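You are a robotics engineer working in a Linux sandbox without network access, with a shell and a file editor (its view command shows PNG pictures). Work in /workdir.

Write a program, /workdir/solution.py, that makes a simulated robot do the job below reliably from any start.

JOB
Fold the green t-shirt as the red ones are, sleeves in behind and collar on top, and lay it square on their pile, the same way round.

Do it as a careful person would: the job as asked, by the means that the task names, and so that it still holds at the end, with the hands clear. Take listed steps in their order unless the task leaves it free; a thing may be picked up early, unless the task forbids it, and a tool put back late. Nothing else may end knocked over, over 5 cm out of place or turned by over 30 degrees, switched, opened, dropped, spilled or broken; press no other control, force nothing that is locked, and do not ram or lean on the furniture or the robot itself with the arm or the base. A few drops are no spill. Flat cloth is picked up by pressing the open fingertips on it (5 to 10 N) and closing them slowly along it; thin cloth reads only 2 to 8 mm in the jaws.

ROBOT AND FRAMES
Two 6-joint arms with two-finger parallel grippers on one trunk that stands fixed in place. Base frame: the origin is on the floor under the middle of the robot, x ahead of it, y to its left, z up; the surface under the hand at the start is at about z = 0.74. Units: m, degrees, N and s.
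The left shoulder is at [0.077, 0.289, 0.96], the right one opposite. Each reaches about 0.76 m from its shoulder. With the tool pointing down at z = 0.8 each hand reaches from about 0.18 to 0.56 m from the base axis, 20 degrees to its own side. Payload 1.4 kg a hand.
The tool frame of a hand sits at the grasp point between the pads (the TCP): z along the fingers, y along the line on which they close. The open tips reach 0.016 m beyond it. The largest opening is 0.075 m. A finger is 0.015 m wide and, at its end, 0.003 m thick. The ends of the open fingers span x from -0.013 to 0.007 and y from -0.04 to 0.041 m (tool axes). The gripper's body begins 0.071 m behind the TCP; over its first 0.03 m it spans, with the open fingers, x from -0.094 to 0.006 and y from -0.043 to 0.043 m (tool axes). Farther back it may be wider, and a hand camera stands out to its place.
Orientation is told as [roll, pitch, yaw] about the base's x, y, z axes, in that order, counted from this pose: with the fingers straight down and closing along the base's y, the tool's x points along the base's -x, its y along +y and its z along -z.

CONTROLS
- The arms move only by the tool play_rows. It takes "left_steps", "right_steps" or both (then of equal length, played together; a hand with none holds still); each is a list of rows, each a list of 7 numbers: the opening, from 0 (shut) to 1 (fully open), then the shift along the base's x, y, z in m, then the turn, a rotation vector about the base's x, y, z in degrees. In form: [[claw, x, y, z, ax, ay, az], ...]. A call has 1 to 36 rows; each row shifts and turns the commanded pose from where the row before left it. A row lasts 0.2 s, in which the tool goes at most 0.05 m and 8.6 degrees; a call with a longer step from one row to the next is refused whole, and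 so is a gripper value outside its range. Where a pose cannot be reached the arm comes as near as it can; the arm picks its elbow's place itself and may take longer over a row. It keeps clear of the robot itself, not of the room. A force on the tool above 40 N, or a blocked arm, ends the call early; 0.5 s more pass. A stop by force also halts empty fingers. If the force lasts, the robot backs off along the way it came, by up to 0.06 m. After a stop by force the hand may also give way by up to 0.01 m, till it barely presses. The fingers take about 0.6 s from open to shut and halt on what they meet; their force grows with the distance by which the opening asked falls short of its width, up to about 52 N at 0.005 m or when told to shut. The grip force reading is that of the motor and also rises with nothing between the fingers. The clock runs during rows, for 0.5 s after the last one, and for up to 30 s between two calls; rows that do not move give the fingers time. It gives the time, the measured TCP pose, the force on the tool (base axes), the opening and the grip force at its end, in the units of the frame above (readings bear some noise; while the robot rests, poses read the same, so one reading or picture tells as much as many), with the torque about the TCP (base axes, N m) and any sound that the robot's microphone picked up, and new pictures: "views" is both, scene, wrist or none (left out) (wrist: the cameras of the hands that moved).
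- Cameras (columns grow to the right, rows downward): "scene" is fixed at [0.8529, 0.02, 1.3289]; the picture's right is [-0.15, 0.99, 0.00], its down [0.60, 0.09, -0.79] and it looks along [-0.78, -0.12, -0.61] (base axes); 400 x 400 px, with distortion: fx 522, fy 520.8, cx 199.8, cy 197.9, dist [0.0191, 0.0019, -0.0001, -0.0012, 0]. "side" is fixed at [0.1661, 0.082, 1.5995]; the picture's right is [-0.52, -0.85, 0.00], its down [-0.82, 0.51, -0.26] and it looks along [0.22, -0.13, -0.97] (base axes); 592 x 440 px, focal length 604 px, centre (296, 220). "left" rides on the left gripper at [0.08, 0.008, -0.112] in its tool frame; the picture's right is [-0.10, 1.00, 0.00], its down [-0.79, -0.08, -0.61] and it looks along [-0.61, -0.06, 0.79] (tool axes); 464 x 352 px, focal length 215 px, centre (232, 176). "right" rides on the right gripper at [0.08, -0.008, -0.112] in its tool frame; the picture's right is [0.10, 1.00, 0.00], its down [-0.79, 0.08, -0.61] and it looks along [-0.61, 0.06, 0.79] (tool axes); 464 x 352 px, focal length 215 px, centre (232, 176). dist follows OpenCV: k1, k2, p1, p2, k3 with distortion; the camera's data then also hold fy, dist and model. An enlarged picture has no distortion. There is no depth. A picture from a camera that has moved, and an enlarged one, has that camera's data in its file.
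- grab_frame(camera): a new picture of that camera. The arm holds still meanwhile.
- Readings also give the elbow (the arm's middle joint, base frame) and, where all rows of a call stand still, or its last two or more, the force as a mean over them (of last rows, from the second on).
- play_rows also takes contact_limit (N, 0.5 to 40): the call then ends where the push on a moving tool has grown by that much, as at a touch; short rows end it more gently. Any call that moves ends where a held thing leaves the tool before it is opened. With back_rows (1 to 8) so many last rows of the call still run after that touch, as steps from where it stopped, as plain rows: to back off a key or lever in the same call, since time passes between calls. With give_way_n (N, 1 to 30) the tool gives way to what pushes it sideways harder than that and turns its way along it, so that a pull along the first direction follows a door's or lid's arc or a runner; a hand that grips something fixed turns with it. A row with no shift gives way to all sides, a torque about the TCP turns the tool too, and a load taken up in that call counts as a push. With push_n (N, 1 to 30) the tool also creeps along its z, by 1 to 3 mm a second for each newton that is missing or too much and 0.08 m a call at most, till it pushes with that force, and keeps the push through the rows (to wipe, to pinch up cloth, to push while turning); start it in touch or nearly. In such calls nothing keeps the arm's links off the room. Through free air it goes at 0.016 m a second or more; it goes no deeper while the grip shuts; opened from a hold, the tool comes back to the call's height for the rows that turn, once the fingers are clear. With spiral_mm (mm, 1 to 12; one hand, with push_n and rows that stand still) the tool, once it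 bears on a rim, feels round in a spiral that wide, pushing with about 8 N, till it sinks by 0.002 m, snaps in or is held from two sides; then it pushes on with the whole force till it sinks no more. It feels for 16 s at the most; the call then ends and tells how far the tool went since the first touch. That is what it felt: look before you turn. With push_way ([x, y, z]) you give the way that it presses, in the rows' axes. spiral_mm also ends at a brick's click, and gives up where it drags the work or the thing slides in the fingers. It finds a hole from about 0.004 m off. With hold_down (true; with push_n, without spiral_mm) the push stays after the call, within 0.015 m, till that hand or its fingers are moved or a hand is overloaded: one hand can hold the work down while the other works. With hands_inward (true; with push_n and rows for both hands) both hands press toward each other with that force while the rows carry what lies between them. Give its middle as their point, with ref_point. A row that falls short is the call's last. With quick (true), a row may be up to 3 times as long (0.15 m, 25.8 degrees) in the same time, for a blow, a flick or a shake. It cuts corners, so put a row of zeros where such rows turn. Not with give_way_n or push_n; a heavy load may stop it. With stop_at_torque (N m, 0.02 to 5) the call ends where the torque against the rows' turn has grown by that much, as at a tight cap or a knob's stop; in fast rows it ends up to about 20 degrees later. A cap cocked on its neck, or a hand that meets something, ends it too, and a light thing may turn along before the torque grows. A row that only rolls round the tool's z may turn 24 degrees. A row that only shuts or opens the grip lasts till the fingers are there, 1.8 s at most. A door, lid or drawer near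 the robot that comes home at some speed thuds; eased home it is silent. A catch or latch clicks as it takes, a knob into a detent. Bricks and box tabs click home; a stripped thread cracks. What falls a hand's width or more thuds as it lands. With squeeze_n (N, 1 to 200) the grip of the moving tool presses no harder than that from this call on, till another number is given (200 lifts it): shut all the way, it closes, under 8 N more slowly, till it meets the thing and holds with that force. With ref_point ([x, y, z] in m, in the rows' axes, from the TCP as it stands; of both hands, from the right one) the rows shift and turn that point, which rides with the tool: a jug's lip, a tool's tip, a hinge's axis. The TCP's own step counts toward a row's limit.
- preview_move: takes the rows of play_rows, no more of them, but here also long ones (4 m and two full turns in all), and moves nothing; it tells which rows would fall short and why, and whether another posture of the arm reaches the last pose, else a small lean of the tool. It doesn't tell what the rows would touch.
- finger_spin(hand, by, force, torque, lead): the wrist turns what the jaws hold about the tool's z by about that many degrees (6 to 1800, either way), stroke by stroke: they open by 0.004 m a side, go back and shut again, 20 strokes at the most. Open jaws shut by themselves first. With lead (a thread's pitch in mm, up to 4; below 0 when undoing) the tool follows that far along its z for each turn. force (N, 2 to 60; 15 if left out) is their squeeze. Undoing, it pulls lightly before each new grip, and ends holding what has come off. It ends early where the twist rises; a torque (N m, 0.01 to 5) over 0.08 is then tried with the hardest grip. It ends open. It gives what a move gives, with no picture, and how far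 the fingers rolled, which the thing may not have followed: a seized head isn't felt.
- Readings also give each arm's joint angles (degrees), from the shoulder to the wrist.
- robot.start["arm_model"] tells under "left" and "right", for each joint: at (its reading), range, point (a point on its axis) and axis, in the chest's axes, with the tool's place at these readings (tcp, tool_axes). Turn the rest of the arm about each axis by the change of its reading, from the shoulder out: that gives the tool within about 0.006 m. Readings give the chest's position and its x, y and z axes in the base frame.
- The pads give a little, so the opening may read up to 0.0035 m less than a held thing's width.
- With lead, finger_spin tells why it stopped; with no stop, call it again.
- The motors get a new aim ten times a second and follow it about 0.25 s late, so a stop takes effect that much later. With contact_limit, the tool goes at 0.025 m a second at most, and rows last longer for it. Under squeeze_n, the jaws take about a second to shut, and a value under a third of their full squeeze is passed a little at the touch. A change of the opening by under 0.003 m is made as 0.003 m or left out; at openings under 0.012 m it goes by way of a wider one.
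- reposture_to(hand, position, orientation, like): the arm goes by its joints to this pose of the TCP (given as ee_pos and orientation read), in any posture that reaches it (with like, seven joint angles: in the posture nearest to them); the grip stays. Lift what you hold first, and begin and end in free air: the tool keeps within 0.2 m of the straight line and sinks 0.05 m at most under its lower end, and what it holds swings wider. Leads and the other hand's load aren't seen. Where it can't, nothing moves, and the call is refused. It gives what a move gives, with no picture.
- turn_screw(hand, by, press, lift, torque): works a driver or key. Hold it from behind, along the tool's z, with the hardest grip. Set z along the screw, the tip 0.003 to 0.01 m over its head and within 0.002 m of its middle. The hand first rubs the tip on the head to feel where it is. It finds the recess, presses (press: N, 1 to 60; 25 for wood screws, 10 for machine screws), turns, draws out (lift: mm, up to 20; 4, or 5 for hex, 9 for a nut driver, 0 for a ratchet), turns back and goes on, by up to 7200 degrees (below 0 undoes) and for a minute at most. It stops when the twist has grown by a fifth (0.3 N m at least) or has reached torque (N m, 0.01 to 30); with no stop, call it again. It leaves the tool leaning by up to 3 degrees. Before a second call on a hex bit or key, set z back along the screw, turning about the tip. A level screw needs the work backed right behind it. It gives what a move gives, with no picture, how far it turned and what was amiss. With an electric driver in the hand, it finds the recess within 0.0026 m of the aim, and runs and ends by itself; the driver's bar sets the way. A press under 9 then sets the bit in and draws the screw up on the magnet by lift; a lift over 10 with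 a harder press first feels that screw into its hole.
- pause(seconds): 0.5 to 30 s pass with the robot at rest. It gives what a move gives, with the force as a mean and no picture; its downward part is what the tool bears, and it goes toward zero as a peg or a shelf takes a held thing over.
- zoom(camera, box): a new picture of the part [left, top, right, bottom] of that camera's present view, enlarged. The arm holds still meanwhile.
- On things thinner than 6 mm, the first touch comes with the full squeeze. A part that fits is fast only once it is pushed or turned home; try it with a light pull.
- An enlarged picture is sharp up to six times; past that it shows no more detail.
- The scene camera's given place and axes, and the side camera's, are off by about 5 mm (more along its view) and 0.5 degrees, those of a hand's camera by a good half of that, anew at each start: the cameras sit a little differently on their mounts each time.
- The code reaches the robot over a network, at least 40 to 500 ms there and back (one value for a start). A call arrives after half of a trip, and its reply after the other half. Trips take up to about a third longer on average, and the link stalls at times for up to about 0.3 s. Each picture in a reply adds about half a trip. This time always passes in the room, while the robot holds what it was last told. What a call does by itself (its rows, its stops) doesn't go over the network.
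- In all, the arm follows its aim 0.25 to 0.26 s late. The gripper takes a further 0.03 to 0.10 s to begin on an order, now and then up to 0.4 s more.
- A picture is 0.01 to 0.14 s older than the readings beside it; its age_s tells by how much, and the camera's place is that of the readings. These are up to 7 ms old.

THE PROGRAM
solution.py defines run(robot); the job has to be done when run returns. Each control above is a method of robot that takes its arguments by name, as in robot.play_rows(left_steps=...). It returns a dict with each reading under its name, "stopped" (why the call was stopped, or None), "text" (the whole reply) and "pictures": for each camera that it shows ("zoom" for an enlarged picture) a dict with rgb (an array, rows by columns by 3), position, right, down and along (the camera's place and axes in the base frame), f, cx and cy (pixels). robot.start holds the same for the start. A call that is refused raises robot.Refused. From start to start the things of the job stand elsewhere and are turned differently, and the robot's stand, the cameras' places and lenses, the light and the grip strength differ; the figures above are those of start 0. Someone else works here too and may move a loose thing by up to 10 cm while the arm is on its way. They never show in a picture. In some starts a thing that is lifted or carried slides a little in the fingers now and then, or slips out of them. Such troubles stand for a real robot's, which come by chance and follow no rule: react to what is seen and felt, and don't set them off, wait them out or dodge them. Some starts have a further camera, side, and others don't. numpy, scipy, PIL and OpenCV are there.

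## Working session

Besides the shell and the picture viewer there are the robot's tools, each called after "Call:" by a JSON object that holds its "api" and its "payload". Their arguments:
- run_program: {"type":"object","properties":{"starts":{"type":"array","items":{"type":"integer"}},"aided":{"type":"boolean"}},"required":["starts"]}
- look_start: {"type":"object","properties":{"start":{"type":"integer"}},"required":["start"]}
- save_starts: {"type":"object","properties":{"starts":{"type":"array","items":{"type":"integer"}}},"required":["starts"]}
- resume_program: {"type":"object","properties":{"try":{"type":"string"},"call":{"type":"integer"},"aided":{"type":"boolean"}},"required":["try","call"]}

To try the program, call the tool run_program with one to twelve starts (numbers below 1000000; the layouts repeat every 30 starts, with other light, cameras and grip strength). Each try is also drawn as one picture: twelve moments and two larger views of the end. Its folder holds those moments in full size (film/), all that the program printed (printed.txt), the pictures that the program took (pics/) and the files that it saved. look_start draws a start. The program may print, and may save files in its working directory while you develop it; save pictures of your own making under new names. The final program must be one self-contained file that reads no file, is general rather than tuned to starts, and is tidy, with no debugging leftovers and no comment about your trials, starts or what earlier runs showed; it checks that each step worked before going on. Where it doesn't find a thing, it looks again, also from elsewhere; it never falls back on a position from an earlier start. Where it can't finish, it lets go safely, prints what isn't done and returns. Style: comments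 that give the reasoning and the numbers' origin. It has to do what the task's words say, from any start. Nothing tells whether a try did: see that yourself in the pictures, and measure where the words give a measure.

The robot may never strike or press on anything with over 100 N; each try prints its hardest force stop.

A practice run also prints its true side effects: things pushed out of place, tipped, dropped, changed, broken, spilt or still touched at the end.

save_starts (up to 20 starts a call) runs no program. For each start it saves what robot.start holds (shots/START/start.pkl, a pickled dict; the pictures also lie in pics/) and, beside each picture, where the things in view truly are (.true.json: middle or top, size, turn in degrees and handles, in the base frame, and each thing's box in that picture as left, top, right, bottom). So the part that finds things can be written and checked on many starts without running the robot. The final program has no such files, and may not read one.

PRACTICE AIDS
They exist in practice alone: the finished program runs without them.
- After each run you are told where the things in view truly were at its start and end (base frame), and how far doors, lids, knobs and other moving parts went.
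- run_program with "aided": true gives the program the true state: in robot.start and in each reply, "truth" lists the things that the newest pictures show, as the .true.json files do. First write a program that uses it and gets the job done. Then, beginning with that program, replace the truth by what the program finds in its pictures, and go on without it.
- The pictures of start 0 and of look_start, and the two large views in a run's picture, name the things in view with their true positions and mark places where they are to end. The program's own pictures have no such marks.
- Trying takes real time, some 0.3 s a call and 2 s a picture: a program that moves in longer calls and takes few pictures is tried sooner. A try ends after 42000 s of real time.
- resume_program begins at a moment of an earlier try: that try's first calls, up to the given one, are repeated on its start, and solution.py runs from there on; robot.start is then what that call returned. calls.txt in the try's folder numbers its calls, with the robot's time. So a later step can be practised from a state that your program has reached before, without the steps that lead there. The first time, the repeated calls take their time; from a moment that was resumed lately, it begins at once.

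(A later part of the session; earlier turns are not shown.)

```bash
cd /workdir; cat src/f_job.py
```

```text
# ---------------------------------------------------------------- the job

INSET = 0.021       # a corner is pinched this far inside its tip, where it is wider than the jaws
EDGE_OPENING = 0.55     # 41 mm: one finger lands beside the edge and pushes all its layers into the jaws
FOLD_LINE = 0.088   # the side folds lie this far from the middle
SLEEVE_ROOT = np.array([0.362, 0.155])      # just inside the shoulder's edge, in line with the side seam
FOLDED = np.array([0.229, 0.189])           # a folded red shirt, from its fold to its collar's tips and across
SIGNS = ((1, "+"), (-1, "-"))
OPT = {}


class Lane(Box):
    """The ground for a lay. The held edge ends at `centre`, with the cloth toward `yaw` from it.
    The cloth hangs `drop` from the hands, the right one `lead` ahead of the left along the cloth."""

    def __init__(self, centre, yaw, drop, lead=0):
        super().__init__(centre, yaw, (0, 0))
        self.drop, self.lead, self.run = drop, lead, drop + 0.06

    def stations(self, points, span):
        """From the points up to the top, and from there down, for hands `span` apart."""
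        start, across = (points["left"] + points["right"]) / 2, points["left"] - points["right"]
        turn = wrap(self.yaw + 90 - heading(across))
        peak, high = self.world([self.run, 0]), self.drop + 0.035
        width = math.sqrt(max(span**2 - self.lead**2, 0.01))
        up, down = {}, {}
        for hand, side in SIDE.items():
            def station(centre, z, share, width, slope):
                along, rise = way(slope)
                ahead = -side * self.lead / 2 * share * at(-along * way(self.yaw), rise)
                point = at(centre + side * width / 2 * way(self.yaw + 90 - turn * (1 - share)), TABLE + z) + ahead
                return point, turn * share, UPRIGHT
            up[hand] = [(at(points[hand], TABLE + 0.06), 0, UPRIGHT),
                        station(start + 0.25 * (peak - start), 0.17, 0.4, min(norm(across), width), 90),
                        station(start + 0.65 * (peak - start), 0.1 + 0.55 * high, 0.85, width - 0.03, 90),
                        station(peak, high, 1, width + 0.015, 90)]
            down[hand] = [station(self.world([self.run * (1 - gone), 0]), 0.009 + (high - 0.009) * left, 1, width + more, slope)
                          for gone, left, more, slope in ((0.05, 0.88, 0.012, 90), (0.25, 0.66, 0.012, 75), (0.5, 0.42, 0.012, 55),
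                                                          (0.75, 0.2, 0.008, 35), (0.9, 0.06, 0.003, 15), (1, 0, -0.002, 0))]
        return up, down

    def shorten(self, rig, points, span):
        """Takes as much off the run as the arms are too short for."""
        while self.run > 0.2 and any(rig.reach(hand, up[-1][0], self.yaw) is None for wide in (span, span + 0.06)
                                     for hand, up in self.stations(points, wide)[0].items()):
            self.run -= 0.01
        self.run -= 0.01 * (self.run < self.drop + 0.06)


def axle_for(hitch):
    """Cloth drawn by one point follows as a trailer does: there is a point beyond its
    middle that only ever moves toward the hitch. For a flat load their distances from
    the middle multiply to the square of the load's mean radius, here 78 mm."""
    middle = np.array([0.012, 0])
    return middle - unit(hitch - middle) * 0.078**2 / norm(hitch - middle)


def trailed(box, hitch, pull):
    """Where a Box comes to lie when its hitch is drawn straight on by `pull`."""
    rod = hitch - axle_for(hitch)
    off = math.radians(wrap(box.yaw + heading(rod) - heading(pull)))
    yaw = box.yaw + math.degrees(2 * math.atan(math.tan(off / 2) * math.exp(-norm(pull) / norm(rod))) - off)
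    return Box(box.world(hitch) + pull - turned(hitch, yaw), yaw, box.size)


class Job(Bench):
    def __init__(self, robot):
        super().__init__(robot)
        self.lay_out()

    def lay_out(self):
        corners = self.table.corners()
        self.front, self.end = corners[:, 0].min(), corners[:, 1].max()
        self.middle = float(np.clip(0, self.pile.centre[1] + 0.46, self.end - 0.26))
        self.field = Box((0.47, self.middle), 0, (0.5, 0.52))
        self.history = []
        self.undone = "isn't folded and on the pile"

    def corner_grip(self, tip, yaw=None, stray=90, opening=OPENING):
        """A grip just inside a corner. After a miss the jaws go wider and close another way."""
        inward, _ = self.top.inward(tip)
        yaw = (heading(inward) if yaw is None else yaw) + (0, 45, -45, 90)[self.misses % 4]
        xy = tip + (INSET + 0.003 * min(self.misses, 2)) * inward
        return Grip(xy, yaw, stray, self.ground(xy), min(0.65, opening + 0.1 * self.misses))

    def ground(self, xy):
        return PILE_TOP if self.pile.depth(xy) > -0.02 else TABLE

    def lay(self, spots, points, span, lane):
        """Lifts the held cloth, draws it taut and lays it toward the robot, so that the table drags it flat."""
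        rig = self.rig
        up, down = lane.stations(points, span)
        self.carry(spots, up, 0.3)
        for _ in range(6):
            told, got = (norm(rig.tip("left", q["left"]) - rig.tip("right", q["right"]))
                         for q in (rig.aim, {hand: rig.posture(hand) for hand in HANDS}))
            trace("stretch", round(told, 3), round(got, 3), [float(rig.width(h)) for h in HANDS])
            span += 0.03
            wider = {hand: way[-1:] for hand, way in lane.stations(points, span)[0].items()}
            if told - got > 0.02 or not all(rig.holds(hand) and self.route(spots[hand], wider[hand])[0] is not None for hand in HANDS):
                break
            self.carry(spots, wider, 0.15)
        taut = lane.stations(points, got)[1]
        if all(q is not None for hand in HANDS for q in self.route(spots[hand], taut[hand])):
            down = taut
        self.carry(spots, down, 0.24)
        self.let_go(spots, down, -0.012 * way(lane.yaw))

    def plan_lay(self, grips, span, lanes):
        points = {hand: grip.xy for hand, grip in grips.items()}
        for lane in lanes:
            lane.shorten(self.rig, points, span)
            up, down = lane.stations(points, span)
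            spots = self.plan(grips, {hand: up[hand] + down[hand] for hand in HANDS})
            if spots:
                return spots, lane
        trace("no plan", points)
        return None, None

    def pinch_and_lay(self, grips, span, lanes):
        spots, lane = self.plan_lay(grips, span, lanes)
        if spots:
            trace("lane", lane.centre, lane.yaw, round(lane.run, 2))
            self.pinch(spots)
            self.lay(spots, {hand: grip.xy for hand, grip in grips.items()}, span, lane)
        return bool(spots)

    def tips(self, lie):
        """Places to hang the shirt from, best first. A sleeve is best of all."""
        top, last = self.top, self.last()
        reach = norm(top.rim - top.grid.xy[top.shirt].mean(0))
        tips = top.rim[[k for k in np.argsort(-reach) if reach[k] >= np.roll(reach, 8 - k)[:17].max()]]
        if last in ("half", "pile", "nudge") and top.printed.any():
            # By its fold, where the print is, the shirt would stay folded.
            tips = tips[np.argsort(-norm(tips - top.grid.xy[top.printed].mean(0)))]
        elif self.history:
            # The near tips were held last and would give the same lay again; the far ones hung lowest.
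            tips = tips[np.argsort(-tips[:, 0])]
        sleeves = [lie.sleeve_tip(side) for side, sign in SIGNS if lie.merit > 0.5 and lie.shows("sleeve" + sign, "shoulder" + sign) > 0.5]
        if last == "strip":
            sleeves = [top.rim.mean(0) + [0, -0.1]]     # they lie on top, halfway to the collar
        tips = [tip for tip in sleeves if tip is not None] + list(tips)
        return np.roll(tips, -(self.repeats("spread") // 2 + self.misses // 2), axis=0)

    def spread(self, tips):
        """Hangs the shirt from a tip, trails it out on the table, takes what hung lowest and lays it down by both.
        Below a sleeve hangs the other sleeve or the opposite hem corner, and both lay the shirt open."""
        rig = self.rig
        choices = [(hand, tip) for some in (tips[:3], tips[3:]) for hand in HANDS[::-1] for tip in some]
        for hand, tip in choices:
            grip = self.corner_grip(tip)
            high, end = self.field.world(np.array([[0.05, -0.11], [-0.17, 0.27]]) * [1, SIDE[hand]])
            up = [(point, 0, UPRIGHT) for point in (at(grip.xy, grip.z + 0.08), at((grip.xy + high) / 2, TABLE + 0.3), at(high, TABLE + 0.53))]
            down = [(at(high + (end - high) * gone, TABLE + z), 0, UPRIGHT) for gone, z in ((0.1, 0.42), (0.25, 0.3), (0.5, 0.21), (0.75, 0.15), (1, 0.1))]
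            spots = self.plan({hand: grip}, {hand: up + down})
            if spots:
                break
        else:
            raise Trouble("the shirt lies out of reach")
        other, along = OTHER[hand], unit(end - high)
        self.pinch(spots)
        self.carry(spots, {hand: up}, 0.35)
        self.carry(spots, {hand: down}, 0.3)
        for self.misses in range(3):
            top = self.look(area(Box(end - 0.31 * along, heading(along), (0.38, 0.26))), [other], tag="trail", whole=False)
            if not rig.holds(hand) or not len(top.rim):
                raise Trouble("the shirt has slipped out")
            low = top.rim[(norm(top.rim - end) * ((top.rim - end) @ along < 0)).argmax()]
            grip, span = self.corner_grip(low), norm(low - end)
            points = {hand: end, other: grip.xy}
            lane = Lane((max(0.27, self.front), self.middle), 0, 0.33)
            lane.shorten(rig, points, span)
            second = self.plan({other: grip}, {other: lane.stations(points, span)[0][other][:1]})
            if not second:
                break
            try:
                self.pinch(second)
            except Miss as miss:
                trace("MISS", miss)
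                continue
            self.lay({**spots, **second}, points, span, lane)
            return True
        raise Trouble("the shirt's other end can't be taken")

    def side_lanes(self):
        return [Lane((max(0.27, self.front - 0.02) + more, self.middle), 0, 0.42, 0.06) for more in (0, 0.025)]

    def lay_by_side(self, lie):
        """Lays the shirt across, with its collar to the right, by the hem corner and the sleeve of one side.
        The sleeve's tip may leave a pleat across the chest, and is far to reach; its root is the other choice."""
        found = []
        for side, sign in SIGNS:
            hem, tip = lie.hem_corner(side), lie.sleeve_tip(side)
            if hem is None or tip is None or lie.shows("side" + sign) < 0.2:
                continue
            # With the collar to the right, side 1 is the far one; brought near, it turns the shirt over.
            face_up = (lie.print_shows() > 0.001) != (side > 0)
            if lie.shows("sleeve" + sign) + lie.shows("shoulder" + sign, "neck" + sign) > 0.45 and 0.24 < norm(hem - tip) < 0.42:
                bad = max(self.top.inward(hem)[1], self.top.inward(tip)[1]) - face_up
                found.append((bad, hem, self.corner_grip(tip), 0.325))
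                place = SLEEVE_ROOT * [1, side]
                fit = lie.near(place)
                if fit.share > 0.6:
                    root = Grip(fit.world(place), fit.yaw + 90 + 28 * side, 45, opening=EDGE_OPENING)
                    found.append((bad + 0.3 * (-1)**(self.repeats("side") + OPT["root"]), hem, root, 0.335))
        for bad, hem, grip, span in sorted(found, key=lambda option: option[0]):
            trace("side", round(bad, 2), hem, grip.xy, span)
            grips = {"left": self.corner_grip(hem, heading(grip.xy - hem), opening=EDGE_OPENING), "right": grip}
            if self.pinch_and_lay(grips, span, self.side_lanes()):
                return True
        return False

    def hem_lanes(self):
        """The left hand takes the right hem corner next, and can't get at it to the right of y = -0.1.
        Where the table ends too soon for that, the shirt is laid aslant."""
        y = min(0.07, self.end - 0.15)
        yaw = float(np.clip((self.end - y - 0.22) * 220, -16, -7))
        x = max(0.28, self.front + 0.03) - 0.15 * way(yaw)[1]
        return [Lane((x + more, y), yaw, 0.42) for more in (0, 0.025)]

    def lay_by_hem(self, lie):
        corners = [lie.hem_corner(side) for side in (1, -1)]
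        if any(p is None for p in corners) or lie.shows("hem+", "hem-") + lie.shows("side+", "side-") < 0.7:
            return False
        # With side 1 in the left hand, the shirt comes down with the same face up.
        pairs = (corners, corners[::-1]) if lie.print_shows() > 0.001 else (corners[::-1], corners)
        along = heading(corners[0] - corners[1])
        return any(self.pinch_and_lay({hand: self.corner_grip(corner, along, opening=EDGE_OPENING) for hand, corner in zip(HANDS, pair)},
                                      0.27, self.hem_lanes()) for pair in pairs if pair[0][1] > pair[1][1] - 0.1)

    def turn_over(self, lie):
        """Turns the face-up shirt over by one of its fold lines, so that the side beyond falls on its back."""
        places = {"left": np.array([0.016, FOLD_LINE + 0.022]), "right": np.array([0.382, FOLD_LINE])}
        if abs(wrap(lie.yaw + 90)) > 35 or lie.print_shows() < 0.001:
            return False
        fits = {hand: lie.near(place) for hand, place in places.items()}
        points = {hand: fits[hand].world(place) for hand, place in places.items()}
        span = norm(points["left"] - points["right"])
        trace("turn_over?", round(lie.print_shows(), 4), [round(float(f.share), 2) for f in fits.values()], round(span, 3), points)
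        if min(fit.share for fit in fits.values()) < 0.78 or span < 0.27:
            return False
        # The hem is open. One finger goes down beside it, so that front and back are both pushed into
        # the jaws, where they read 3 mm or more; the front alone reads 2 mm.
        grips = {"left": Grip(points["left"], fits["left"].yaw + 90, 15, opening=EDGE_OPENING, least=0.0026 if self.misses < 2 else 0.001),
                 "right": Grip(points["right"], fits["right"].yaw, 90)}
        return self.pinch_and_lay(grips, 0.345, [Lane((max(0.275, self.front + 0.025) + more, self.middle), 0, 0.33) for more in (0, 0.025)])

    def fold(self, grips, ends, arc, lean):
        """Carries the pinched edge over an arc to `ends` and lets it go there. The arc is
        given as pairs of the way gone and the height, both as shares of the whole way."""
        chords = {hand: ends[hand][:2] - grip.xy for hand, grip in grips.items()}
        travel = unit(sum(chords.values()))

        def arcs(starts):
            return {hand: [(at(starts[hand].xy + chord * gone, TABLE + (ends[hand][2] - TABLE) * min(1, 0.4 + 2 * gone) + norm(chord) * high), 0,
                            grips[hand].tilt * way(grips[hand].yaw) - travel * lean * max(0, gone * 1.5 - 0.5))
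                           for gone, high in arc]
< truncated lines 260-302 >
..., yaw):
        """The rectangle that the folded shirt fills, turned about `yaw`; None if it has no four sides."""
        top = self.top
        off = wrap(np.degrees(np.arctan2(top.normals[:, 1], top.normals[:, 0])) - yaw, 90)
        box = Box(top.rim.mean(0), yaw + off[(np.abs(off[:, None] - off) < 8).sum(1).argmax()], (0, 0))
        for _ in range(4):
            rim, out = box.local(top.rim), turned(top.normals, -box.yaw)
            sides = [rim[out @ way(90 * k) > 0.9] for k in range(4)]
            if min(map(len, sides)) < 8:
                return None
            ahead, left, behind, right = (np.median(side[:, k % 2]) for k, side in enumerate(sides))
            # The turn that fits all four sides best.
            along, beside = np.vstack([turned(side - side.mean(0), -90 * k - 90) for k, side in enumerate(sides)]).T
            box = Box(box.world([(ahead + behind) / 2, (left + right) / 2]), box.yaw + math.degrees(along @ beside / (along @ along)),
                      (ahead - behind, left - right))
        trace("box", box.centre, round(box.yaw, 1), box.size, "out", round(-box.depth(top.rim).min(), 3), "in", round(box.depth(top.rim).max(), 3), "creases", round(top.creases() * 1e4, 1))
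        return box

    def fold_in_half(self, strip):
        """Folds the collar's end over to the hem by its two corners. They are only 15 cm
        apart, so each hand leans toward its own side and the two pass each other."""
        rim = strip.local(self.top.rim)
        end = rim[np.abs(rim[:, 0] - strip.size[0] / 2 + 0.05) < 0.02, 1]
        apart = max(0.14, np.ptp(end) - 0.026 - 0.008 * min(self.misses, 2))
        corners = [np.array([rim[np.abs(rim[:, 1] - v + 0.004 * np.sign(v)) < 0.006, 0].max(initial=0) - 0.011, v])
                   for v in (end.min() + end.max()) / 2 + np.array([-apart, apart]) / 2]
        for pair, tilt in itertools.product((corners, corners[::-1]), (30, 36)):
            grips = {hand: Grip(strip.world(corner), strip.yaw + 90 - 90 * SIDE[hand], 15, opening=0.45, tilt=tilt) for hand, corner in zip(HANDS, pair)}
            ends = {hand: at(strip.world(corner * [-1, 1] + [OPT["over"], 0]), TABLE + OPT["drop"]) for hand, corner in zip(HANDS, pair)}
            if self.fold(grips, ends, OPT["arc"], 0):
                return True
        return False

    def bundle(self):
        """The shirt folded in half, as a Box from the fold to the collar's tips, whose yaw points to the collar;
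        None if it isn't. Where it has been lost on the way, the print tells that yaw: it lies toward the fold."""
        top = self.top
        printed = top.grid.xy[top.printed]
        if len(printed) * top.grid.step**2 < 0.002:
            return None
        box = self.outline_box(self.pile.yaw if top.z > PILE_TOP else 90 if self.last() == "half" else
                               heading(top.grid.xy[top.shirt].mean(0) - printed.mean(0)))
        if box is None or not (0.16 < box.size[0] < 0.26 and 0.15 < box.size[1] < 0.23):
            return None
        tips = np.percentile(box.local(top.rim)[:, 0], 98) - box.size[0] / 2
        return Box(box.world([tips / 2, 0]), wrap(box.yaw), box.size + [tips, 0])

    def look_at_pile(self):
        """Finds the pile anew. Under the green shirt only a shift of it shows, as red beyond its edges."""
        views = self.views_of(area(Box(self.pile.centre, self.pile.yaw, self.pile.size + 0.08)), ["right"])
        grid = Grid(self.pile.centre, 0.28, 0.002)
        top = TopView(views, grid, PILE_FACE, 2.5)
        if (self.pile.depth(grid.xy[top.shirt]) > -0.02).mean() < 0.05 if top.area else True:
            self.pile = find_pile(views, grid, PILE_FACE) or self.pile
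        else:
            red = self.pile.local(grid.xy[cv2.morphologyEx((top.red & ~top.shirt).astype(np.uint8), cv2.MORPH_OPEN, disc(2)) > 0])
            if len(red) > 200:
                low, high = np.percentile(red, [1, 99], axis=0)
                shift = (high - self.pile.size / 2 - 0.004).clip(0) + (low + self.pile.size / 2 + 0.004).clip(None, 0)
                self.pile = Box(self.pile.world(shift), self.pile.yaw, self.pile.size)
        trace("pile", vars(self.pile), views=views, outline=self.pile.corners(), z=PILE_FACE)
        self.rig.block = self.pile, PILE_TOP
        return views

    def tow_path(self, bundle, hitch, straight):
        """Places and turns of the hitch that bring the folded shirt square onto the pile, the last part `straight`."""
        axle = axle_for(hitch)
        rod = norm(hitch - axle)
        first, last = way(bundle.yaw + heading(hitch - axle)), way(self.pile.yaw + heading(hitch - axle))
        end = self.pile.world(axle - [0.006, 0])    # the cloth stretches toward the collar as it settles
        a, b, t = bundle.world(axle), end - straight * last, np.linspace(0, 1, 80)[:, None]
        curves = []
        for ahead, behind in itertools.product((0.03, 0.06, 0.1, 0.15, 0.2, 0.3, 0.4), repeat=2):
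            p, q = a + ahead * first, b - behind * last
            track = (1 - t)**3 * a + 3 * t * (1 - t) * ((1 - t) * p + t * q) + t**3 * b
            facing = unit((1 - t)**2 * (p - a) + 2 * t * (1 - t) * (q - p) + t * t * (b - q))
            steer = math.degrees(math.atan(rod * (norm(np.diff(facing, axis=0)) / norm(np.diff(track, axis=0))).max()))
            places = np.vstack([track + rod * facing, end + rod * last])
            # A gentle curve is best, unless it leads more than 0.66 m from the shoulder, where the hand lies flat.
            curves.append((steer + 400 * max(0, norm(places - SHOULDER["right"][:2]).max() - 0.66), places, facing))
        effort, places, facing = min(curves, key=lambda curve: curve[0])
        turns = [wrap(heading(v) - heading(first)) for v in (*facing, last)]
        gone = np.r_[0, np.cumsum(norm(np.diff(places, axis=0)))]
        stops = np.linspace(0, gone[-1], max(4, math.ceil(gone[-1] / 0.03)) + 1)
        trace("tow", round(straight, 2), round(effort), round(gone[-1], 2), norm(places - SHOULDER["right"][:2]).max().round(2))
        return np.array([np.interp(stops, gone, x) for x in places.T]).T, np.interp(stops, gone, turns), effort

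    def hitch_grip(self, bundle, hitch):
        xy = bundle.world(hitch)
        return Grip(xy, bundle.yaw + heading(hitch) + 90, 15 + 15 * min(self.misses, 2), self.ground(xy) + 0.003, 0.6, strict=0.2)

    def onto_pile(self, bundle):
        """Tows the folded shirt by a corner of its fold over the table and up onto the pile.
        Hung from one hand it would fall into a tent, and the other hand doesn't reach that far."""
        hitch = 0.022 - bundle.size / 2
        grip = self.hitch_grip(bundle, hitch)
        for straight in (0.12, 0.08, 0.04, 0):
            places, turns, effort = self.tow_path(bundle, hitch, straight)
            high = PILE_TOP + 0.042
            # Far out the hand lies so flat that it has to go higher, for its camera's sake.
            heights = np.maximum(np.interp(-self.pile.depth(places), [0.02, 0.12], [high, TABLE + 0.025]),
                                 np.interp(norm(places - SHOULDER["right"][:2]), [0.63, 0.72], [TABLE, TABLE + 0.07]))
            heights[0] = grip.z + 0.012
            heights[-3:] = np.linspace(high, PILE_TOP + 0.014, 4)[1:]
            stations = {"right": [(at(xy, z), turn, UPRIGHT) for xy, z, turn in zip(places, heights, turns)]}
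            spots = effort < 64 + 20 * (straight < 0.02) and self.plan({"right": grip}, stations)
            if spots:
                break
        else:
            trace("no plan", grip.xy)
            return False
        self.pinch(spots)
        self.carry(spots, stations, 0.12)
        snap(self.rig, "tow", ("side", "right"))
        trace("carried", self.rig.tip("right"), places[-1], float(self.rig.width("right")))
        self.let_go(spots, stations, 0.015 * way(self.pile.yaw + heading(hitch)))
        return True

    def askew(self, bundle):
        """How far each corner of the folded shirt is from its place on the pile, along the pile's edges."""
        return self.pile.local(bundle.corners()) - Box((0, 0), 0, bundle.size).corners()

    def nudge(self, bundle):
        """Draws a corner of the fold a little way, if that sets the shirt squarer on the pile. Cloth can't be
        pushed, so the pull has to lead away from its middle. At the open end only the top would come along."""
        options = []
        for side in (-1, 1):
            hitch = (bundle.size / 2 - 0.022) * [-1, side]
            pulls = [pull for pull in area(Box((0, 0), 0, (0.09, 0.09)), 0.0041) if pull @ way(bundle.yaw + heading(hitch)) > 0.2 * norm(pull)]
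            misfits = [np.sqrt((self.askew(trailed(bundle, hitch, pull))**2).mean()) + 0.02 * norm(pull) for pull in pulls]
            options.append((min(misfits), hitch, pulls[np.argmin(misfits)]))
        for misfit, hitch, pull in sorted(options, key=lambda option: option[0]):
            if misfit > 0.75 * np.sqrt((self.askew(bundle)**2).mean()) or self.pile.depth(bundle.world(hitch)) < -0.005:
                continue
            grip, after = self.hitch_grip(bundle, hitch), trailed(bundle, hitch, pull)
            # The cloth stretches by some 5 mm before it slides.
            stations = {"right": [(at(grip.xy + gone * (pull + 0.005 * unit(pull)), PILE_TOP + z), gone * wrap(after.yaw - bundle.yaw), UPRIGHT)
                                  for gone, z in ((0, 0.008), (0.3, 0.016), (0.8, 0.016), (1, 0.013))]}
            spots = self.plan({"right": grip}, stations)
            if spots:
                trace("nudge", hitch, pull, "expect", self.pile.local(after.centre), round(wrap(after.yaw - self.pile.yaw), 1))
                self.pinch(spots)
                self.carry(spots, stations, 0.06)
                self.let_go(spots, stations, 0.01 * unit(pull))
                return True
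        return False

    def fault(self, bundle):
        """What keeps the shirt on the pile from being neat, or None. The task allows 25 mm
        in size and place and 15 mm of sticking out; some of that is kept for errors of sight."""
        top = self.top
        chest = bundle.local(top.grid.xy[top.printed]).mean(0)
        trace("lies", self.pile.local(bundle.centre), round(wrap(bundle.yaw - self.pile.yaw), 1), bundle.size, "askew", np.abs(self.askew(bundle)).max().round(3),
              "out", -bundle.depth(top.rim).min().round(3), "fill", (top.area / bundle.size.prod()).round(2), "chest", chest, "creases", round(top.creases() * 1e4, 1))
        checks = {"isn't of the pile's size": (np.abs(bundle.size - FOLDED) > 0.023).any(),
                  "isn't square on the pile": np.abs(self.pile.local(bundle.corners()) - Box((0, 0), 0, FOLDED).corners()).max() > 0.024,
                  "sticks out": bundle.depth(top.rim).min() < -0.014 or top.area < 0.88 * bundle.size.prod(),
                  "has its collar off the middle": chest[0] > -0.015 or abs(chest[1] + 0.012) > 0.015,
                  "isn't smooth": top.creases() > 0.0007}
        return next((text for text, found in checks.items() if found), None)

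    def last(self):
        return self.history[-1] if self.history else "start"

    def repeats(self, name):
        """How often in a row that step has been the last."""
        return len(list(itertools.takewhile(name.__eq__, reversed(self.history))))

    def attempt(self, name, step, *things):
        """Tries a step and notes it, unless it turns out not to apply or misses the cloth."""
        self.history.append(name)
        try:
            done = step(*things)
        except Miss:
            self.history.pop()
            self.misses += 1
            raise
        if not done:
            self.history.pop()
        self.misses *= not done
        return done

    def survey(self):
        """Looks at the shirt where the last step has left it, and at the height of its edges there."""
        last = self.last()
        if last in ("pile", "nudge"):
            views = self.look_at_pile()
            self.top = top = TopView(views, self.grid, PILE_TOP + 0.013)
            trace("after_" + last, views=views, outline=top.outline, z=top.z, lines=[self.pile.corners()[[0, 1, 2, 3, 0]]])
            if top.area > 0.02 and self.pile.depth(top.rim.mean(0)) > 0 and len(top.unseen()) < 5:
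                return top
        near = max(0.275, self.front + 0.025)
        ground, z = {"start": (Box(self.top.outline.mean(0), 0, (0.3, 0.3)), 0.003),
                     "over": (Box((near + 0.16, self.middle), 0, (0.42, 0.5)), 0.003),
                     "strip": (Box((near + 0.1, self.middle), 0, (0.3, 0.5)), 0.007),
                     "half": (Box((near + 0.1, self.middle + 0.1), 0, (0.3, 0.32)), 0.015),
                     "pile": (self.field, 0.015)}.get(last, (self.field, 0.003))
        return self.look(area(ground), z=TABLE + z, tag="after_" + last)

    def advance(self, patient):
        """Looks at the shirt and does the next step; returns whether the job is over.
        As long as it is `patient`, it begins again with a shirt that hasn't come out neat."""
        last, top = self.last(), self.survey()
        if not len(top.rim):
            raise Trouble("the shirt is nowhere to be seen")
        keen = self.misses < 4
        bundle = self.bundle() if last in ("half", "pile", "nudge") else None
        if bundle and top.z > PILE_TOP:
            self.undone = self.fault(bundle)
            trace("fault", self.undone)
            amiss = np.abs(self.askew(bundle)).max() > (0.008 if self.undone else 0.014)
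            if amiss and keen and self.repeats("nudge") < 3 and self.attempt("nudge", self.nudge, bundle):
                return False
            if not (self.undone and patient):
                return True
        elif bundle and keen:
            self.look_at_pile()
            if self.attempt("pile", self.onto_pile, bundle):
                return False
        self.undone = "isn't folded and on the pile"
        strip = self.outline_box(-90) if last == "strip" and keen else None
        if strip and strip.size[0] > 0.38 and 0.155 < strip.size[1] < 0.21 and (top.creases() < 0.0009 or not patient):
            if self.attempt("half", self.fold_in_half, strip):
                return False
        lie = find_lies(top)[0]
        trace("lie", round(lie.merit, 2), round(lie.yaw), round(top.area, 3))
        steps = [("strip", self.fold_far_side)] * (last in ("over", "strip"))
        steps += [("over", self.turn_over)]
        # A step that has been repeated without laying the shirt out gives way to the next.
        steps += [("side", self.lay_by_side)] * (self.repeats("side") < 3 + int(lie.merit > 0.8))
        steps += [("hem", self.lay_by_hem)] * (self.repeats("hem") < 2)
        if not (keen and lie.merit > 0.35 and top.area > 0.05 and any(self.attempt(name, step, lie) for name, step in steps)):
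            self.attempt("spread", self.spread, self.tips(lie))
        return False
```

```bash
cd /workdir; sed -n 250,306p src/f_job.py; cat exp/e13.py
```

```text
    def fold(self, grips, ends, arc, lean):
        """Carries the pinched edge over an arc to `ends` and lets it go there. The arc is
        given as pairs of the way gone and the height, both as shares of the whole way."""
        chords = {hand: ends[hand][:2] - grip.xy for hand, grip in grips.items()}
        travel = unit(sum(chords.values()))

        def arcs(starts):
            return {hand: [(at(starts[hand].xy + chord * gone, TABLE + (ends[hand][2] - TABLE) * min(1, 0.4 + 2 * gone) + norm(chord) * high), 0,
                            grips[hand].tilt * way(grips[hand].yaw) - travel * lean * max(0, gone * 1.5 - 0.5))
                           for gone, high in arc]
                    for hand, chord in chords.items()}
        spots = self.plan(grips, arcs(grips))
        if not spots:
            trace("no plan", {h: g.xy for h, g in grips.items()})
            return False
        self.pinch(spots)
        stations = arcs(spots)
        if any(q is None for hand, spot in spots.items() for q in self.route(spot, stations[hand])):
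            stations = arcs(grips)
        self.carry(spots, stations, 0.14)
        trace("folded", {h: (self.rig.tip(h), ends[h], float(self.rig.width(h))) for h in spots})
        snap(self.rig, "fold", ("scene", "side") + HANDS)
        self.let_go(spots, stations, 0.03 * travel)
        return True

    def near_fold(self, lie):
        """The line of the first fold, as a Box with its origin at the hem; None if it isn't there or isn't straight."""
        rim = lie.local(self.top.rim)
        near = rim[(turned(self.top.normals, -lie.yaw)[:, 1] < -0.9) & (rim[:, 0] > 0.04) & (rim[:, 0] < 0.37) & (rim[:, 1] < 0)]
        if len(near) < 40 or abs(wrap(lie.yaw + 90)) > 30:
            return None
        slope, offset = np.polyfit(*near.T, 1)
        rough = np.std(near[:, 1] - offset - slope * near[:, 0])
        trace("near fold", round(offset, 3), round(offset + 0.4 * slope, 3), "rough", round(rough, 4), "print", round(lie.print_shows(), 4))
        if rough > 0.005 or max(abs(offset + FOLD_LINE), abs(offset + 0.4 * slope + FOLD_LINE)) > 0.03:
            return None
        return Box(lie.world([0, offset]), lie.yaw + math.degrees(math.atan(slope)), (0, 0))

    def fold_far_side(self, lie):
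        """Folds the far side and its sleeve onto the back, square to the near fold."""
        edge, tip = self.near_fold(lie), lie.sleeve_tip(1)
        if edge is None or tip is None:
            return False
        hem = lie.near(HEM_CORNER).world(HEM_CORNER + [0.02, -0.016 - 0.003 * min(self.misses, 2)])
        grips = {"left": Grip(hem, lie.yaw, 45, opening=EDGE_OPENING), "right": self.corner_grip(tip)}
        ends = {}
        for hand, grip in grips.items():
            u, v = edge.local(grip.xy)
            slack, drop = OPT["flap"][hand]
            ends[hand] = at(edge.world([u + 0.004 * -SIDE[hand], 2 * 0.182 - v + slack]), TABLE + drop)
        return self.fold(grips, ends, OPT["flap_arc"], OPT["lean"])

    def outline_box(self, yaw):
        """The rectangle that the folded shirt fills, turned about `yaw`; None if it has no four sides."""
        top = self.top
        off = wrap(np.degrees(np.arctan2(top.normals[:, 1], top.normals[:, 0])) - yaw, 90)
        box = Box(top.rim.mean(0), yaw + off[(np.abs(off[:, None] - off) < 8).sum(1).argmax()], (0, 0))
def arc_round(rise): return [((1-math.cos(a))/2,rise/2*math.sin(a)) for a in np.radians([30,60,90,120,150,180])]
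def arc_low(rise): return [(g,rise/2*h) for g,h in [(0.07,0.5),(0.2,0.85),(0.38,1),(0.58,0.8),(0.76,0.4),(0.9,0.1),(1,0)]]
ORDER=[36,37,41,44,48,49,52,53,56,58,59,32]
@guarded
def run(robot):
    V=variant(robot);K=ORDER.index(V) if V in ORDER else V%12
    arc,drop,over=((arc_low(0.78),0.025,0.04),(arc_round(0.5),0.06,0.075),(arc_round(0.42),0.09,0.09))[K%3]
    OPT.update(root=K%2,flap={'left':(0.005,0.015),'right':((0.035,0.025),(0.041,0.045),(0.048,0.06),(0.035,0.035))[K//3]},lean=(40,40,40,55)[K//3],
               flap_arc=arc_low(0.8),arc=arc,drop=drop,over=over)
    J=Job(robot);trace('variant',K,{k:v for k,v in OPT.items() if 'arc' not in k})
    for n in range(30):
        if time.time()-_T0>(6000 if J.last() in ('over','strip','half','pile','nudge') else 4500) and J.last() not in ('pile','nudge'): break
        try:
            if J.advance(time.time()-_T0<3900):
                q=J.rig.reach("right", at(J.pile.world([-0.1, 0.22]), 0.86), -70, 20 * way(-70))
                if q is not None: J.rig.travel({"right":q}, rest=1)
                snap(J.rig, "end", ("side", "right"));trace('END',J.undone);return
        except Miss as t: trace('MISS',t)
        except Trouble as t:
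            trace('TROUBLE',t);snap(J.rig,'trouble');J.stand_back()
```

```bash
cd /workdir; cat src/e_work.py
```

```text
# ---------------------------------------------------------------- the work place

# Postures for the first look round: high, low and far, with the wrist turned
# each way, so that every joint's offset shows. They keep within 0.47 m of the
# robot's middle, since walls aren't known yet, and the hands 0.25 m apart.
LOOK_ROUND = np.array([
    [22, 10, 89, 79, 90, 6], [18, 24, 80, 70, 90, 30], [4, 10, 70, 85, 70, 100], [4, 30, 60, 86, 90, 110],
    [-10, 25, 70, 80, 65, 90], [-22, 8, 88, 82, 90, 35], [0, -11, 91, 80, 90, 0], [8, 40, 56, 60, 90, 0],
    [15, 22, 94, 60, 100, -35], [20, 10, 70, 85, 110, -70], [10, 20, 65, 85, 120, -90], [10, 30, 60, 86, 90, -110],
    [-15, 23, 76, 72, 90, -40], [20, 5, 88, 84, 90, 20]], float)
PRESS = 7           # N on the cloth, the middle of what the task names
HOVER = 0.08        # the fingertips travel this high, clear of a heap
OPENING = 0.4       # 30 mm, which gathers a small fold and not a bunch
UPRIGHT = (0, 0)
PILE_TOP = TABLE + 0.042
PILE_FACE = TABLE + 0.032    # the height at which the upper shirt is widest


class Outlooks:
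    """The postures from which a hand can look at the table, to choose from."""

    def __init__(self, rig, hand, sample):
        self.rig, self.hand, shapes = rig, hand, []
        for out, z in itertools.product((0.2, 0.28, 0.36, 0.44, 0.52), (0.92, 0.99, 1.06, 1.13)):
            q = rig.reach(hand, at(SHOULDER[hand] + [out, 0, 0], z), 0)
            wrists = [(90, 0), (90, 45), (90, -45), (90, 90), (90, -90), (65, 90), (115, -90), (45, 90), (135, -90)]
            shapes += [np.r_[0, q[1:4], wrist] for wrist in wrists if q is not None]
        p0, R0 = forward(hand, sample.q)
        poses = [forward(hand, q) for q in shapes]
        C = np.array([p + R @ R0.T @ (sample.C - p0) for p, R in poses]) - SHOULDER[hand]
        R = np.array([R @ R0.T @ sample.R for _, R in poses])
        swings = np.arange(-70, 71, 10)
        self.q = np.vstack([np.add(shapes, [swing, 0, 0, 0, 0, 0]) for swing in swings])
        self.C = np.vstack([C @ rz(-SIDE[hand] * swing).T for swing in swings]) + SHOULDER[hand]
        self.R = np.vstack([rz(-SIDE[hand] * swing) @ R for swing in swings])
        self.K = sample.K
        self.free = cv2.erode(cv2.fillPoly(np.ones_like(sample.free), [View.GRIPPER], 0), disc(14), borderValue=0)

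    def best(self, xy, have, other):
        """The posture that adds most to how well the points are seen, and how well that is."""
        sight = np.c_[xy, np.full(len(xy), TABLE)] - self.C[:, None]
        h = sight @ self.R @ self.K.T
        u, v = np.moveaxis((h[..., :2] / np.maximum(h[..., 2:], 0.01)).astype(int), -1, 0)
        well = self.free[v.clip(0, len(self.free) - 1), u.clip(0, self.free.shape[1] - 1)] * (h[..., 2] > 0)
        well = np.maximum(have, well * (0.5 + 0.5 / (1 + 2 * (sight[..., :2]**2).sum(2) / sight[..., 2]**2)))
        travel = np.abs(self.q - self.rig.aim[self.hand]).max(1)
        for k in np.argsort(travel / 3000 - well.mean(1)):
            if self.rig.allowed(self.hand, self.q[k]) and gap({self.hand: self.q[k], OTHER[self.hand]: other}) > 0.1:
                return self.q[k], well[k]
        raise Trouble("no place to look from")


class Bench:
    """The robot at its table: looking, pinching and carrying."""

    def __init__(self, robot):
        self.rig = rig = Rig(robot)
        self.misses = 0     # pinches in a row that have failed
        rig.reset(dict.fromkeys(HANDS, LOOK_ROUND[0]))
        views = []
        for q in LOOK_ROUND:
            rig.move({hand: [q] for hand in HANDS}, 0.45, dict.fromkeys(HANDS, OPENING), rest=1)
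            views += [rig.view(hand) for hand in HANDS]
        count = rig.calibrate(views + [rig.view(name) for name in ("scene", "side") if name in robot.start["pictures"]])
        self.size_up(views)
        # The look round keeps close to the robot, and may miss the table's end beyond the pile.
        self.outlooks = {hand: Outlooks(rig, hand, next(v for v in views if v.camera == hand)) for hand in HANDS}
        beyond = Box(self.pile.centre, 0, (0.45, 0.55)) if self.pile else Box(self.table.centre, self.table.yaw, self.table.size + 0.3)
        views += self.views_of(area(beyond, 0.08), HANDS)
        self.size_up(views)
        if self.pile is None:
            raise Trouble("the pile of red shirts is nowhere to be seen")
        corners = self.table.corners()
        low, high = np.maximum(corners.min(0) - 0.1, (-0.1, -0.95)), np.minimum(corners.max(0) + 0.1, (0.95, 0.8))
        self.grid = Grid((low + high) / 2, (high - low) / 2, 0.003)
        self.top = TopView(views, self.grid, slant=1)
        trace("room", count, rig.shift, vars(self.table), vars(self.pile), views=views, x=rig.calibration.x, table=self.table, pile=self.pile)
        self.touch_table(HANDS)

    def size_up(self, views):
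        rig = self.rig
        self.table = find_table(views)
        self.pile = find_pile(views, Grid((0.5, 0), (0.6, 1), 0.004), PILE_FACE)
        rig.block, rig.walls = self.pile and (self.pile, PILE_TOP), []
        # A wall may stand at any side of the table but those which the robot reaches over.
        for k in range(4):
            normal = way(self.table.yaw + 90 * k)
            point = self.table.centre - normal * self.table.size[k % 2] / 2
            if min((SHOULDER[hand][:2] - point) @ normal for hand in HANDS) > 0.2:
                rig.walls.append((point, normal))

    def touch_table(self, hands):
        """Pictures leave the fingertips' height some millimetres in doubt; a touch settles it."""
        rig, spots = self.rig, {}
        xy = self.grid.xy[::8, ::8].reshape(-1, 2).astype(float)
        room = np.minimum(self.table.depth(xy), -self.pile.depth(xy))
        room = np.minimum(room, norm(xy - self.top.outline.mean(0)) - 0.17)
        for hand in hands:
            merit = np.minimum(room, 0.12) - 0.3 * norm(xy - SHOULDER[hand][:2] - [0.33, -0.08 * SIDE[hand]])
            for k in np.argsort(-merit)[:40:4]:
                found = self.plan({hand: Grip(xy[k], heading(xy[k] - SHOULDER[hand][:2]), 30)}, {hand: [(at(xy[k], TABLE + HOVER), 0, UPRIGHT)]})
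                if found and room[k] > 0.03:
                    spots.update(found)
                    break
        if len(spots) == 2 and gap({hand: spot.above(0) for hand, spot in spots.items()}) < 0.06:
            for hand in hands:
                self.touch_table([hand])
        elif spots:
            rig.travel({**self.idle(), **{hand: spot.above(HOVER) for hand, spot in spots.items()}})
            rig.move({hand: [spot.above(0.025)] for hand, spot in spots.items()})
            rig.move({hand: [spot.above(-0.018)] for hand, spot in spots.items()}, 0.025, rest=1)
            for hand, spot in spots.items():
                miss = rig.tip(hand)[2] - rig.tip(hand, spot.above(0))[2]
                trace("touch", hand, spot.xy, spot.tilt, miss)
                rig.shift[hand][2] -= np.clip(miss, -0.015, 0.015)
            rig.move({hand: [spot.above(HOVER)] for hand, spot in spots.items()}, 0.35)

    def views_of(self, xy, hands):
        """Pictures from where the points xy are seen best."""
        rig, views, well = self.rig, [], np.zeros(len(xy))
        for _ in range(3):
            postures = dict(rig.aim, **{hand: PARKED for hand in hands})
            for hand in sorted(hands, key=lambda hand: norm(xy.mean(0) - SHOULDER[hand][:2])):
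                postures[hand], well = self.outlooks[hand].best(xy, well, postures[OTHER[hand]])
            rig.travel({hand: postures[hand] for hand in hands}, dict.fromkeys(hands, OPENING), rest=1)
            views += [rig.view(hand) for hand in hands]
            if (well > 0).mean() > 0.95:
                break
        return views

    def look(self, xy, hands=HANDS, z=TABLE + 0.003, tag="look", whole=True):
        """A top view of the shirt, which is expected about the points xy.
        With `whole`, the hands go on to where its outline leaves their pictures."""
        views = self.views_of(xy, hands)
        top = TopView(views, self.grid, z)
        if whole and top.area < 0.005:
            views += self.views_of(area(self.table, 0.12), HANDS)
            top = TopView(views, self.grid, z)
        if whole and len(top.unseen()) > 4:
            views += self.views_of(np.vstack([top.unseen()[::3], top.rim[::12]]), HANDS)
            top = TopView(views, self.grid, z)
        trace(tag, len(views), round(top.area, 4), views=views, outline=top.outline, z=z, tips={h: self.rig.tip(h) for h in HANDS})
        self.top = top
        return top

    def spots(self, hand, grip):
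        """The ways in which a hand can stand for a grip, best first. The tilt is across the
        closing line, so that both tips lie on the cloth; beyond 40 degrees the camera would too."""
        out, found = heading(grip.xy - SHOULDER[hand][:2]), []
        for turn, half in itertools.product(np.linspace(-grip.stray, grip.stray, 2 * math.ceil(grip.stray / 15) + 1), (-180, 0, 180)):
            yaw = out + wrap(grip.yaw + turn - out, 180) + half
            if abs(yaw - out) > grip.wrist or grip.tilt and abs(wrap(yaw - grip.yaw)) > 90:
                continue
            tilt, _ = self.rig.least_tilt(hand, at(grip.xy, grip.z + 0.02), lambda tilt: stance(yaw, tilt * way(yaw)), grip.tilt, 40)
            if tilt is not None:
                spot = Spot(self.rig, hand, grip, yaw, tilt + 2 * (tilt > grip.tilt), abs(turn) + tilt)
                found += [spot] * spot.possible()
        return sorted(found, key=lambda spot: spot.cost)

    def route(self, spot, stations):
        """Postures for stations, each a point, a turn since the pinch and a lean."""
        return [self.rig.reach(spot.hand, point, spot.yaw + turn, lean) for point, turn, lean in stations]

    def idle(self):
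        """Where each arm waits while the other works: swung aside, unless it holds something."""
        rig = self.rig
        return {hand: rig.aim[hand] if rig.holds(hand) else
                next((q for q in (PARKED - [swing, 0, 0, 0, 0, 0] for swing in (35, 20)) if rig.allowed(hand, q)), PARKED) for hand in HANDS}

    def plan(self, grips, stations):
        """Spots for the grips from which the hands can go through their stations, or None."""
        options = []
        for hand, grip in grips.items():
            if self.table.depth(grip.xy) < 0.012:
                return None
            options.append([])
            for spot in self.spots(hand, grip)[:14]:
                route = self.route(spot, stations[hand])
                if any(q is None for q in route):
                    continue
                point, turn, _ = stations[hand][-1]
                twist = max(0, abs(spot.yaw + turn - heading(point - SHOULDER[hand])) - WRIST_TURN)
                options[-1].append((spot.cost + grip.strict * twist, spot, [spot.above(HOVER), spot.above(0), *route]))
        for choice in sorted(itertools.product(*options), key=lambda choice: sum(cost for cost, _, _ in choice))[:80]:
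            routes = {spot.hand: route for _, spot, route in choice}
            over = {**self.idle(), **{hand: route[0] for hand, route in routes.items()}}
            if gap(over) > CLEAR and self.rig.keep_clear(routes, over):
                return {spot.hand: spot for _, spot, _ in choice}
        return None

    def hover(self, spots):
        """Goes over the spots and moves them to where the hands' own cameras now show the cloth."""
        rig = self.rig
        rig.travel({**self.idle(), **{hand: spot.above(HOVER) for hand, spot in spots.items()}},
                   {hand: spot.grip.opening for hand, spot in spots.items()}, rest=1)
        views = {hand: rig.view(hand) for hand in spots}
        drifts = {hand: self.top.drift(views[hand], spot.xy) for hand, spot in spots.items()}
        trace("hover", drifts, {h: rig.lag(h) for h in spots}, views=list(views.values()), marks=[s.xy for s in spots.values()], outline=self.top.outline)
        for hand, (shift, differs) in drifts.items():
            # In free air the arms end within 6 mm of their aim; far more would make the way down a blow.
            if norm(rig.lag(hand)) > 0.016:
                raise Trouble("a hand doesn't get over the cloth")
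            # From so close by, the edges of a thick fold or a heap seem some centimetres out of
            # place. If a second look from above found the cloth there again, that is the reason.
            thick, unlike = self.top.z > TABLE + 0.01, max(norm(shift) / 0.025, differs / 0.12)
            if unlike > 1 + 0.6 * thick + self.misses:
                raise Miss("the cloth isn't where it was seen")
            if unlike < 1 and not thick:
                spots[hand] = spots[hand].moved(shift)

    def pinch(self, spots):
        """Presses the open fingertips on the cloth and closes them slowly along it."""
        rig, rows = self.rig, {}
        self.hover(spots)
        for hand, spot in spots.items():
            # The last steps are short, since a touch at more than 3 cm/s is a knock.
            rows[hand] = [spot.above(height) for height in (0.05, 0.028, 0.015, 0.007, 0.002, -0.002)]
            push = strain(hand, rows[hand][-1], [0, 0, -PRESS])
            rows[hand] += [rows[hand][-1] + share * push for share in [0.2, 0.5, *np.linspace(0.75, 1.1, 7)]]
        closing = np.r_[[1] * 9, 0.75, 0.5, 0.25, 0, 0, 0]
        rig.play(rows, {hand: closing * spot.grip.opening for hand, spot in spots.items()})
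        trace("pinched", {h: (rig.tip(h), s.xy, round(s.yaw), float(s.tilt), float(rig.width(h))) for h, s in spots.items()})
        # Over 15 mm is more than all the shirt's layers, so that something else is in the jaws.
        if not all(spot.grip.least <= rig.width(hand) < 0.015 for hand, spot in spots.items()):
            rig.play({hand: [spot.above(height) for height in (0, 0, 0.002, 0.006, 0.02, 0.05, HOVER)] for hand, spot in spots.items()},
                     {hand: spot.grip.opening for hand, spot in spots.items()})
            raise Miss("the fingers missed the cloth")

    def carry(self, spots, stations, speed):
        self.rig.move({hand: self.route(spot, stations[hand]) for hand, spot in spots.items()}, speed)

    def let_go(self, spots, stations, away=(0, 0)):
        """Opens at the last station, then draws the fingers off by `away` and up."""
        rows = {}
        for hand, spot in spots.items():
            point, turn, lean = stations[hand][-1]
            steps = ((0, 0.001), (0, 0.002), (0.15, 0.004), (0.6, 0.012), (1, 0.035), (1, 0.07), (1, 0.11))
            rows[hand] = [self.rig.aim[hand]]
            for share, rise in steps:
                # The drawing off is given up where it would take the hand out of its room.
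                fits = [q for q in self.route(spot, [(point + at(np.multiply(away, share * k), rise), turn, lean) for k in (1, 0)])
                        if q is not None and np.abs(q - rows[hand][-1]).max() < 22]
                rows[hand].append(fits[0] if fits else rows[hand][-1])
        count = next((n for n in (7, 6) if self.rig.keep_clear({hand: route[1:n + 1] for hand, route in rows.items()})), 5)
        self.rig.play({hand: route[1:count + 1] for hand, route in rows.items()}, {hand: spot.grip.opening for hand, spot in spots.items()})

    def stand_back(self):
        """Sets down whatever is held and parks both arms, however they were left."""
        rig = self.rig
        drops = {hand: TABLE + 0.09 - rig.tip(hand)[2] for hand in HANDS if rig.holds(hand) and rig.tip(hand)[2] > TABLE + 0.1}
        if drops:
            rig.shove(drops)
        rig.shove(dict.fromkeys(HANDS, 0.005), 0.6)
        rig.shove({hand: max(0, TABLE + 0.16 - rig.tip(hand)[2]) for hand in HANDS})
        for hand in sorted(HANDS, key=lambda hand: -rig.tip(hand)[2]):
            rig.reset({hand: PARKED})


class Grip:
    """A place to pinch, with the fingers closing across `yaw` or up to `stray` off that.
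    `strict` says how bad it is if the wrist can't turn all the way with the cloth."""

    def __init__(self, xy, yaw, stray=90, z=TABLE, opening=OPENING, strict=0.5, tilt=0, least=0.001):
        self.xy, self.yaw, self.stray, self.z, self.opening, self.strict, self.tilt = xy, yaw, stray, z, opening, strict, tilt
        self.least = least
        self.wrist = 180 if tilt else WRIST_TURN + 5


class Spot:
    """A grip with the hand's stance over it."""

    def __init__(self, rig, hand, grip, yaw, tilt, cost):
        self.rig, self.hand, self.grip, self.xy, self.yaw, self.tilt, self.cost = rig, hand, grip, grip.xy, yaw, tilt, cost

    def above(self, height):
        """The posture with the tips' lower corner (10 mm off their middle) so high above the point."""
        p = at(self.xy, self.grip.z + height + 0.01 * math.sin(math.radians(self.tilt)))
        most = self.tilt if height <= 0.02 else self.tilt + 12
        return self.rig.least_tilt(self.hand, p, lambda tilt: stance(self.yaw, tilt * way(self.yaw)), self.tilt, most)[1]

    def possible(self):
        return all(self.above(height) is not None for height in (0, -0.02, 0.02, 0.028, 0.05, HOVER))

    def moved(self, shift):
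        """This spot shifted, as far as the arm can follow."""
        for share, more in itertools.product((1, 0.5), (0, 5)):
            spot = Spot(self.rig, self.hand, self.grip, self.yaw, self.tilt + more, self.cost)
            spot.xy = self.xy + share * shift
            if spot.possible():
                return spot
        return self
```

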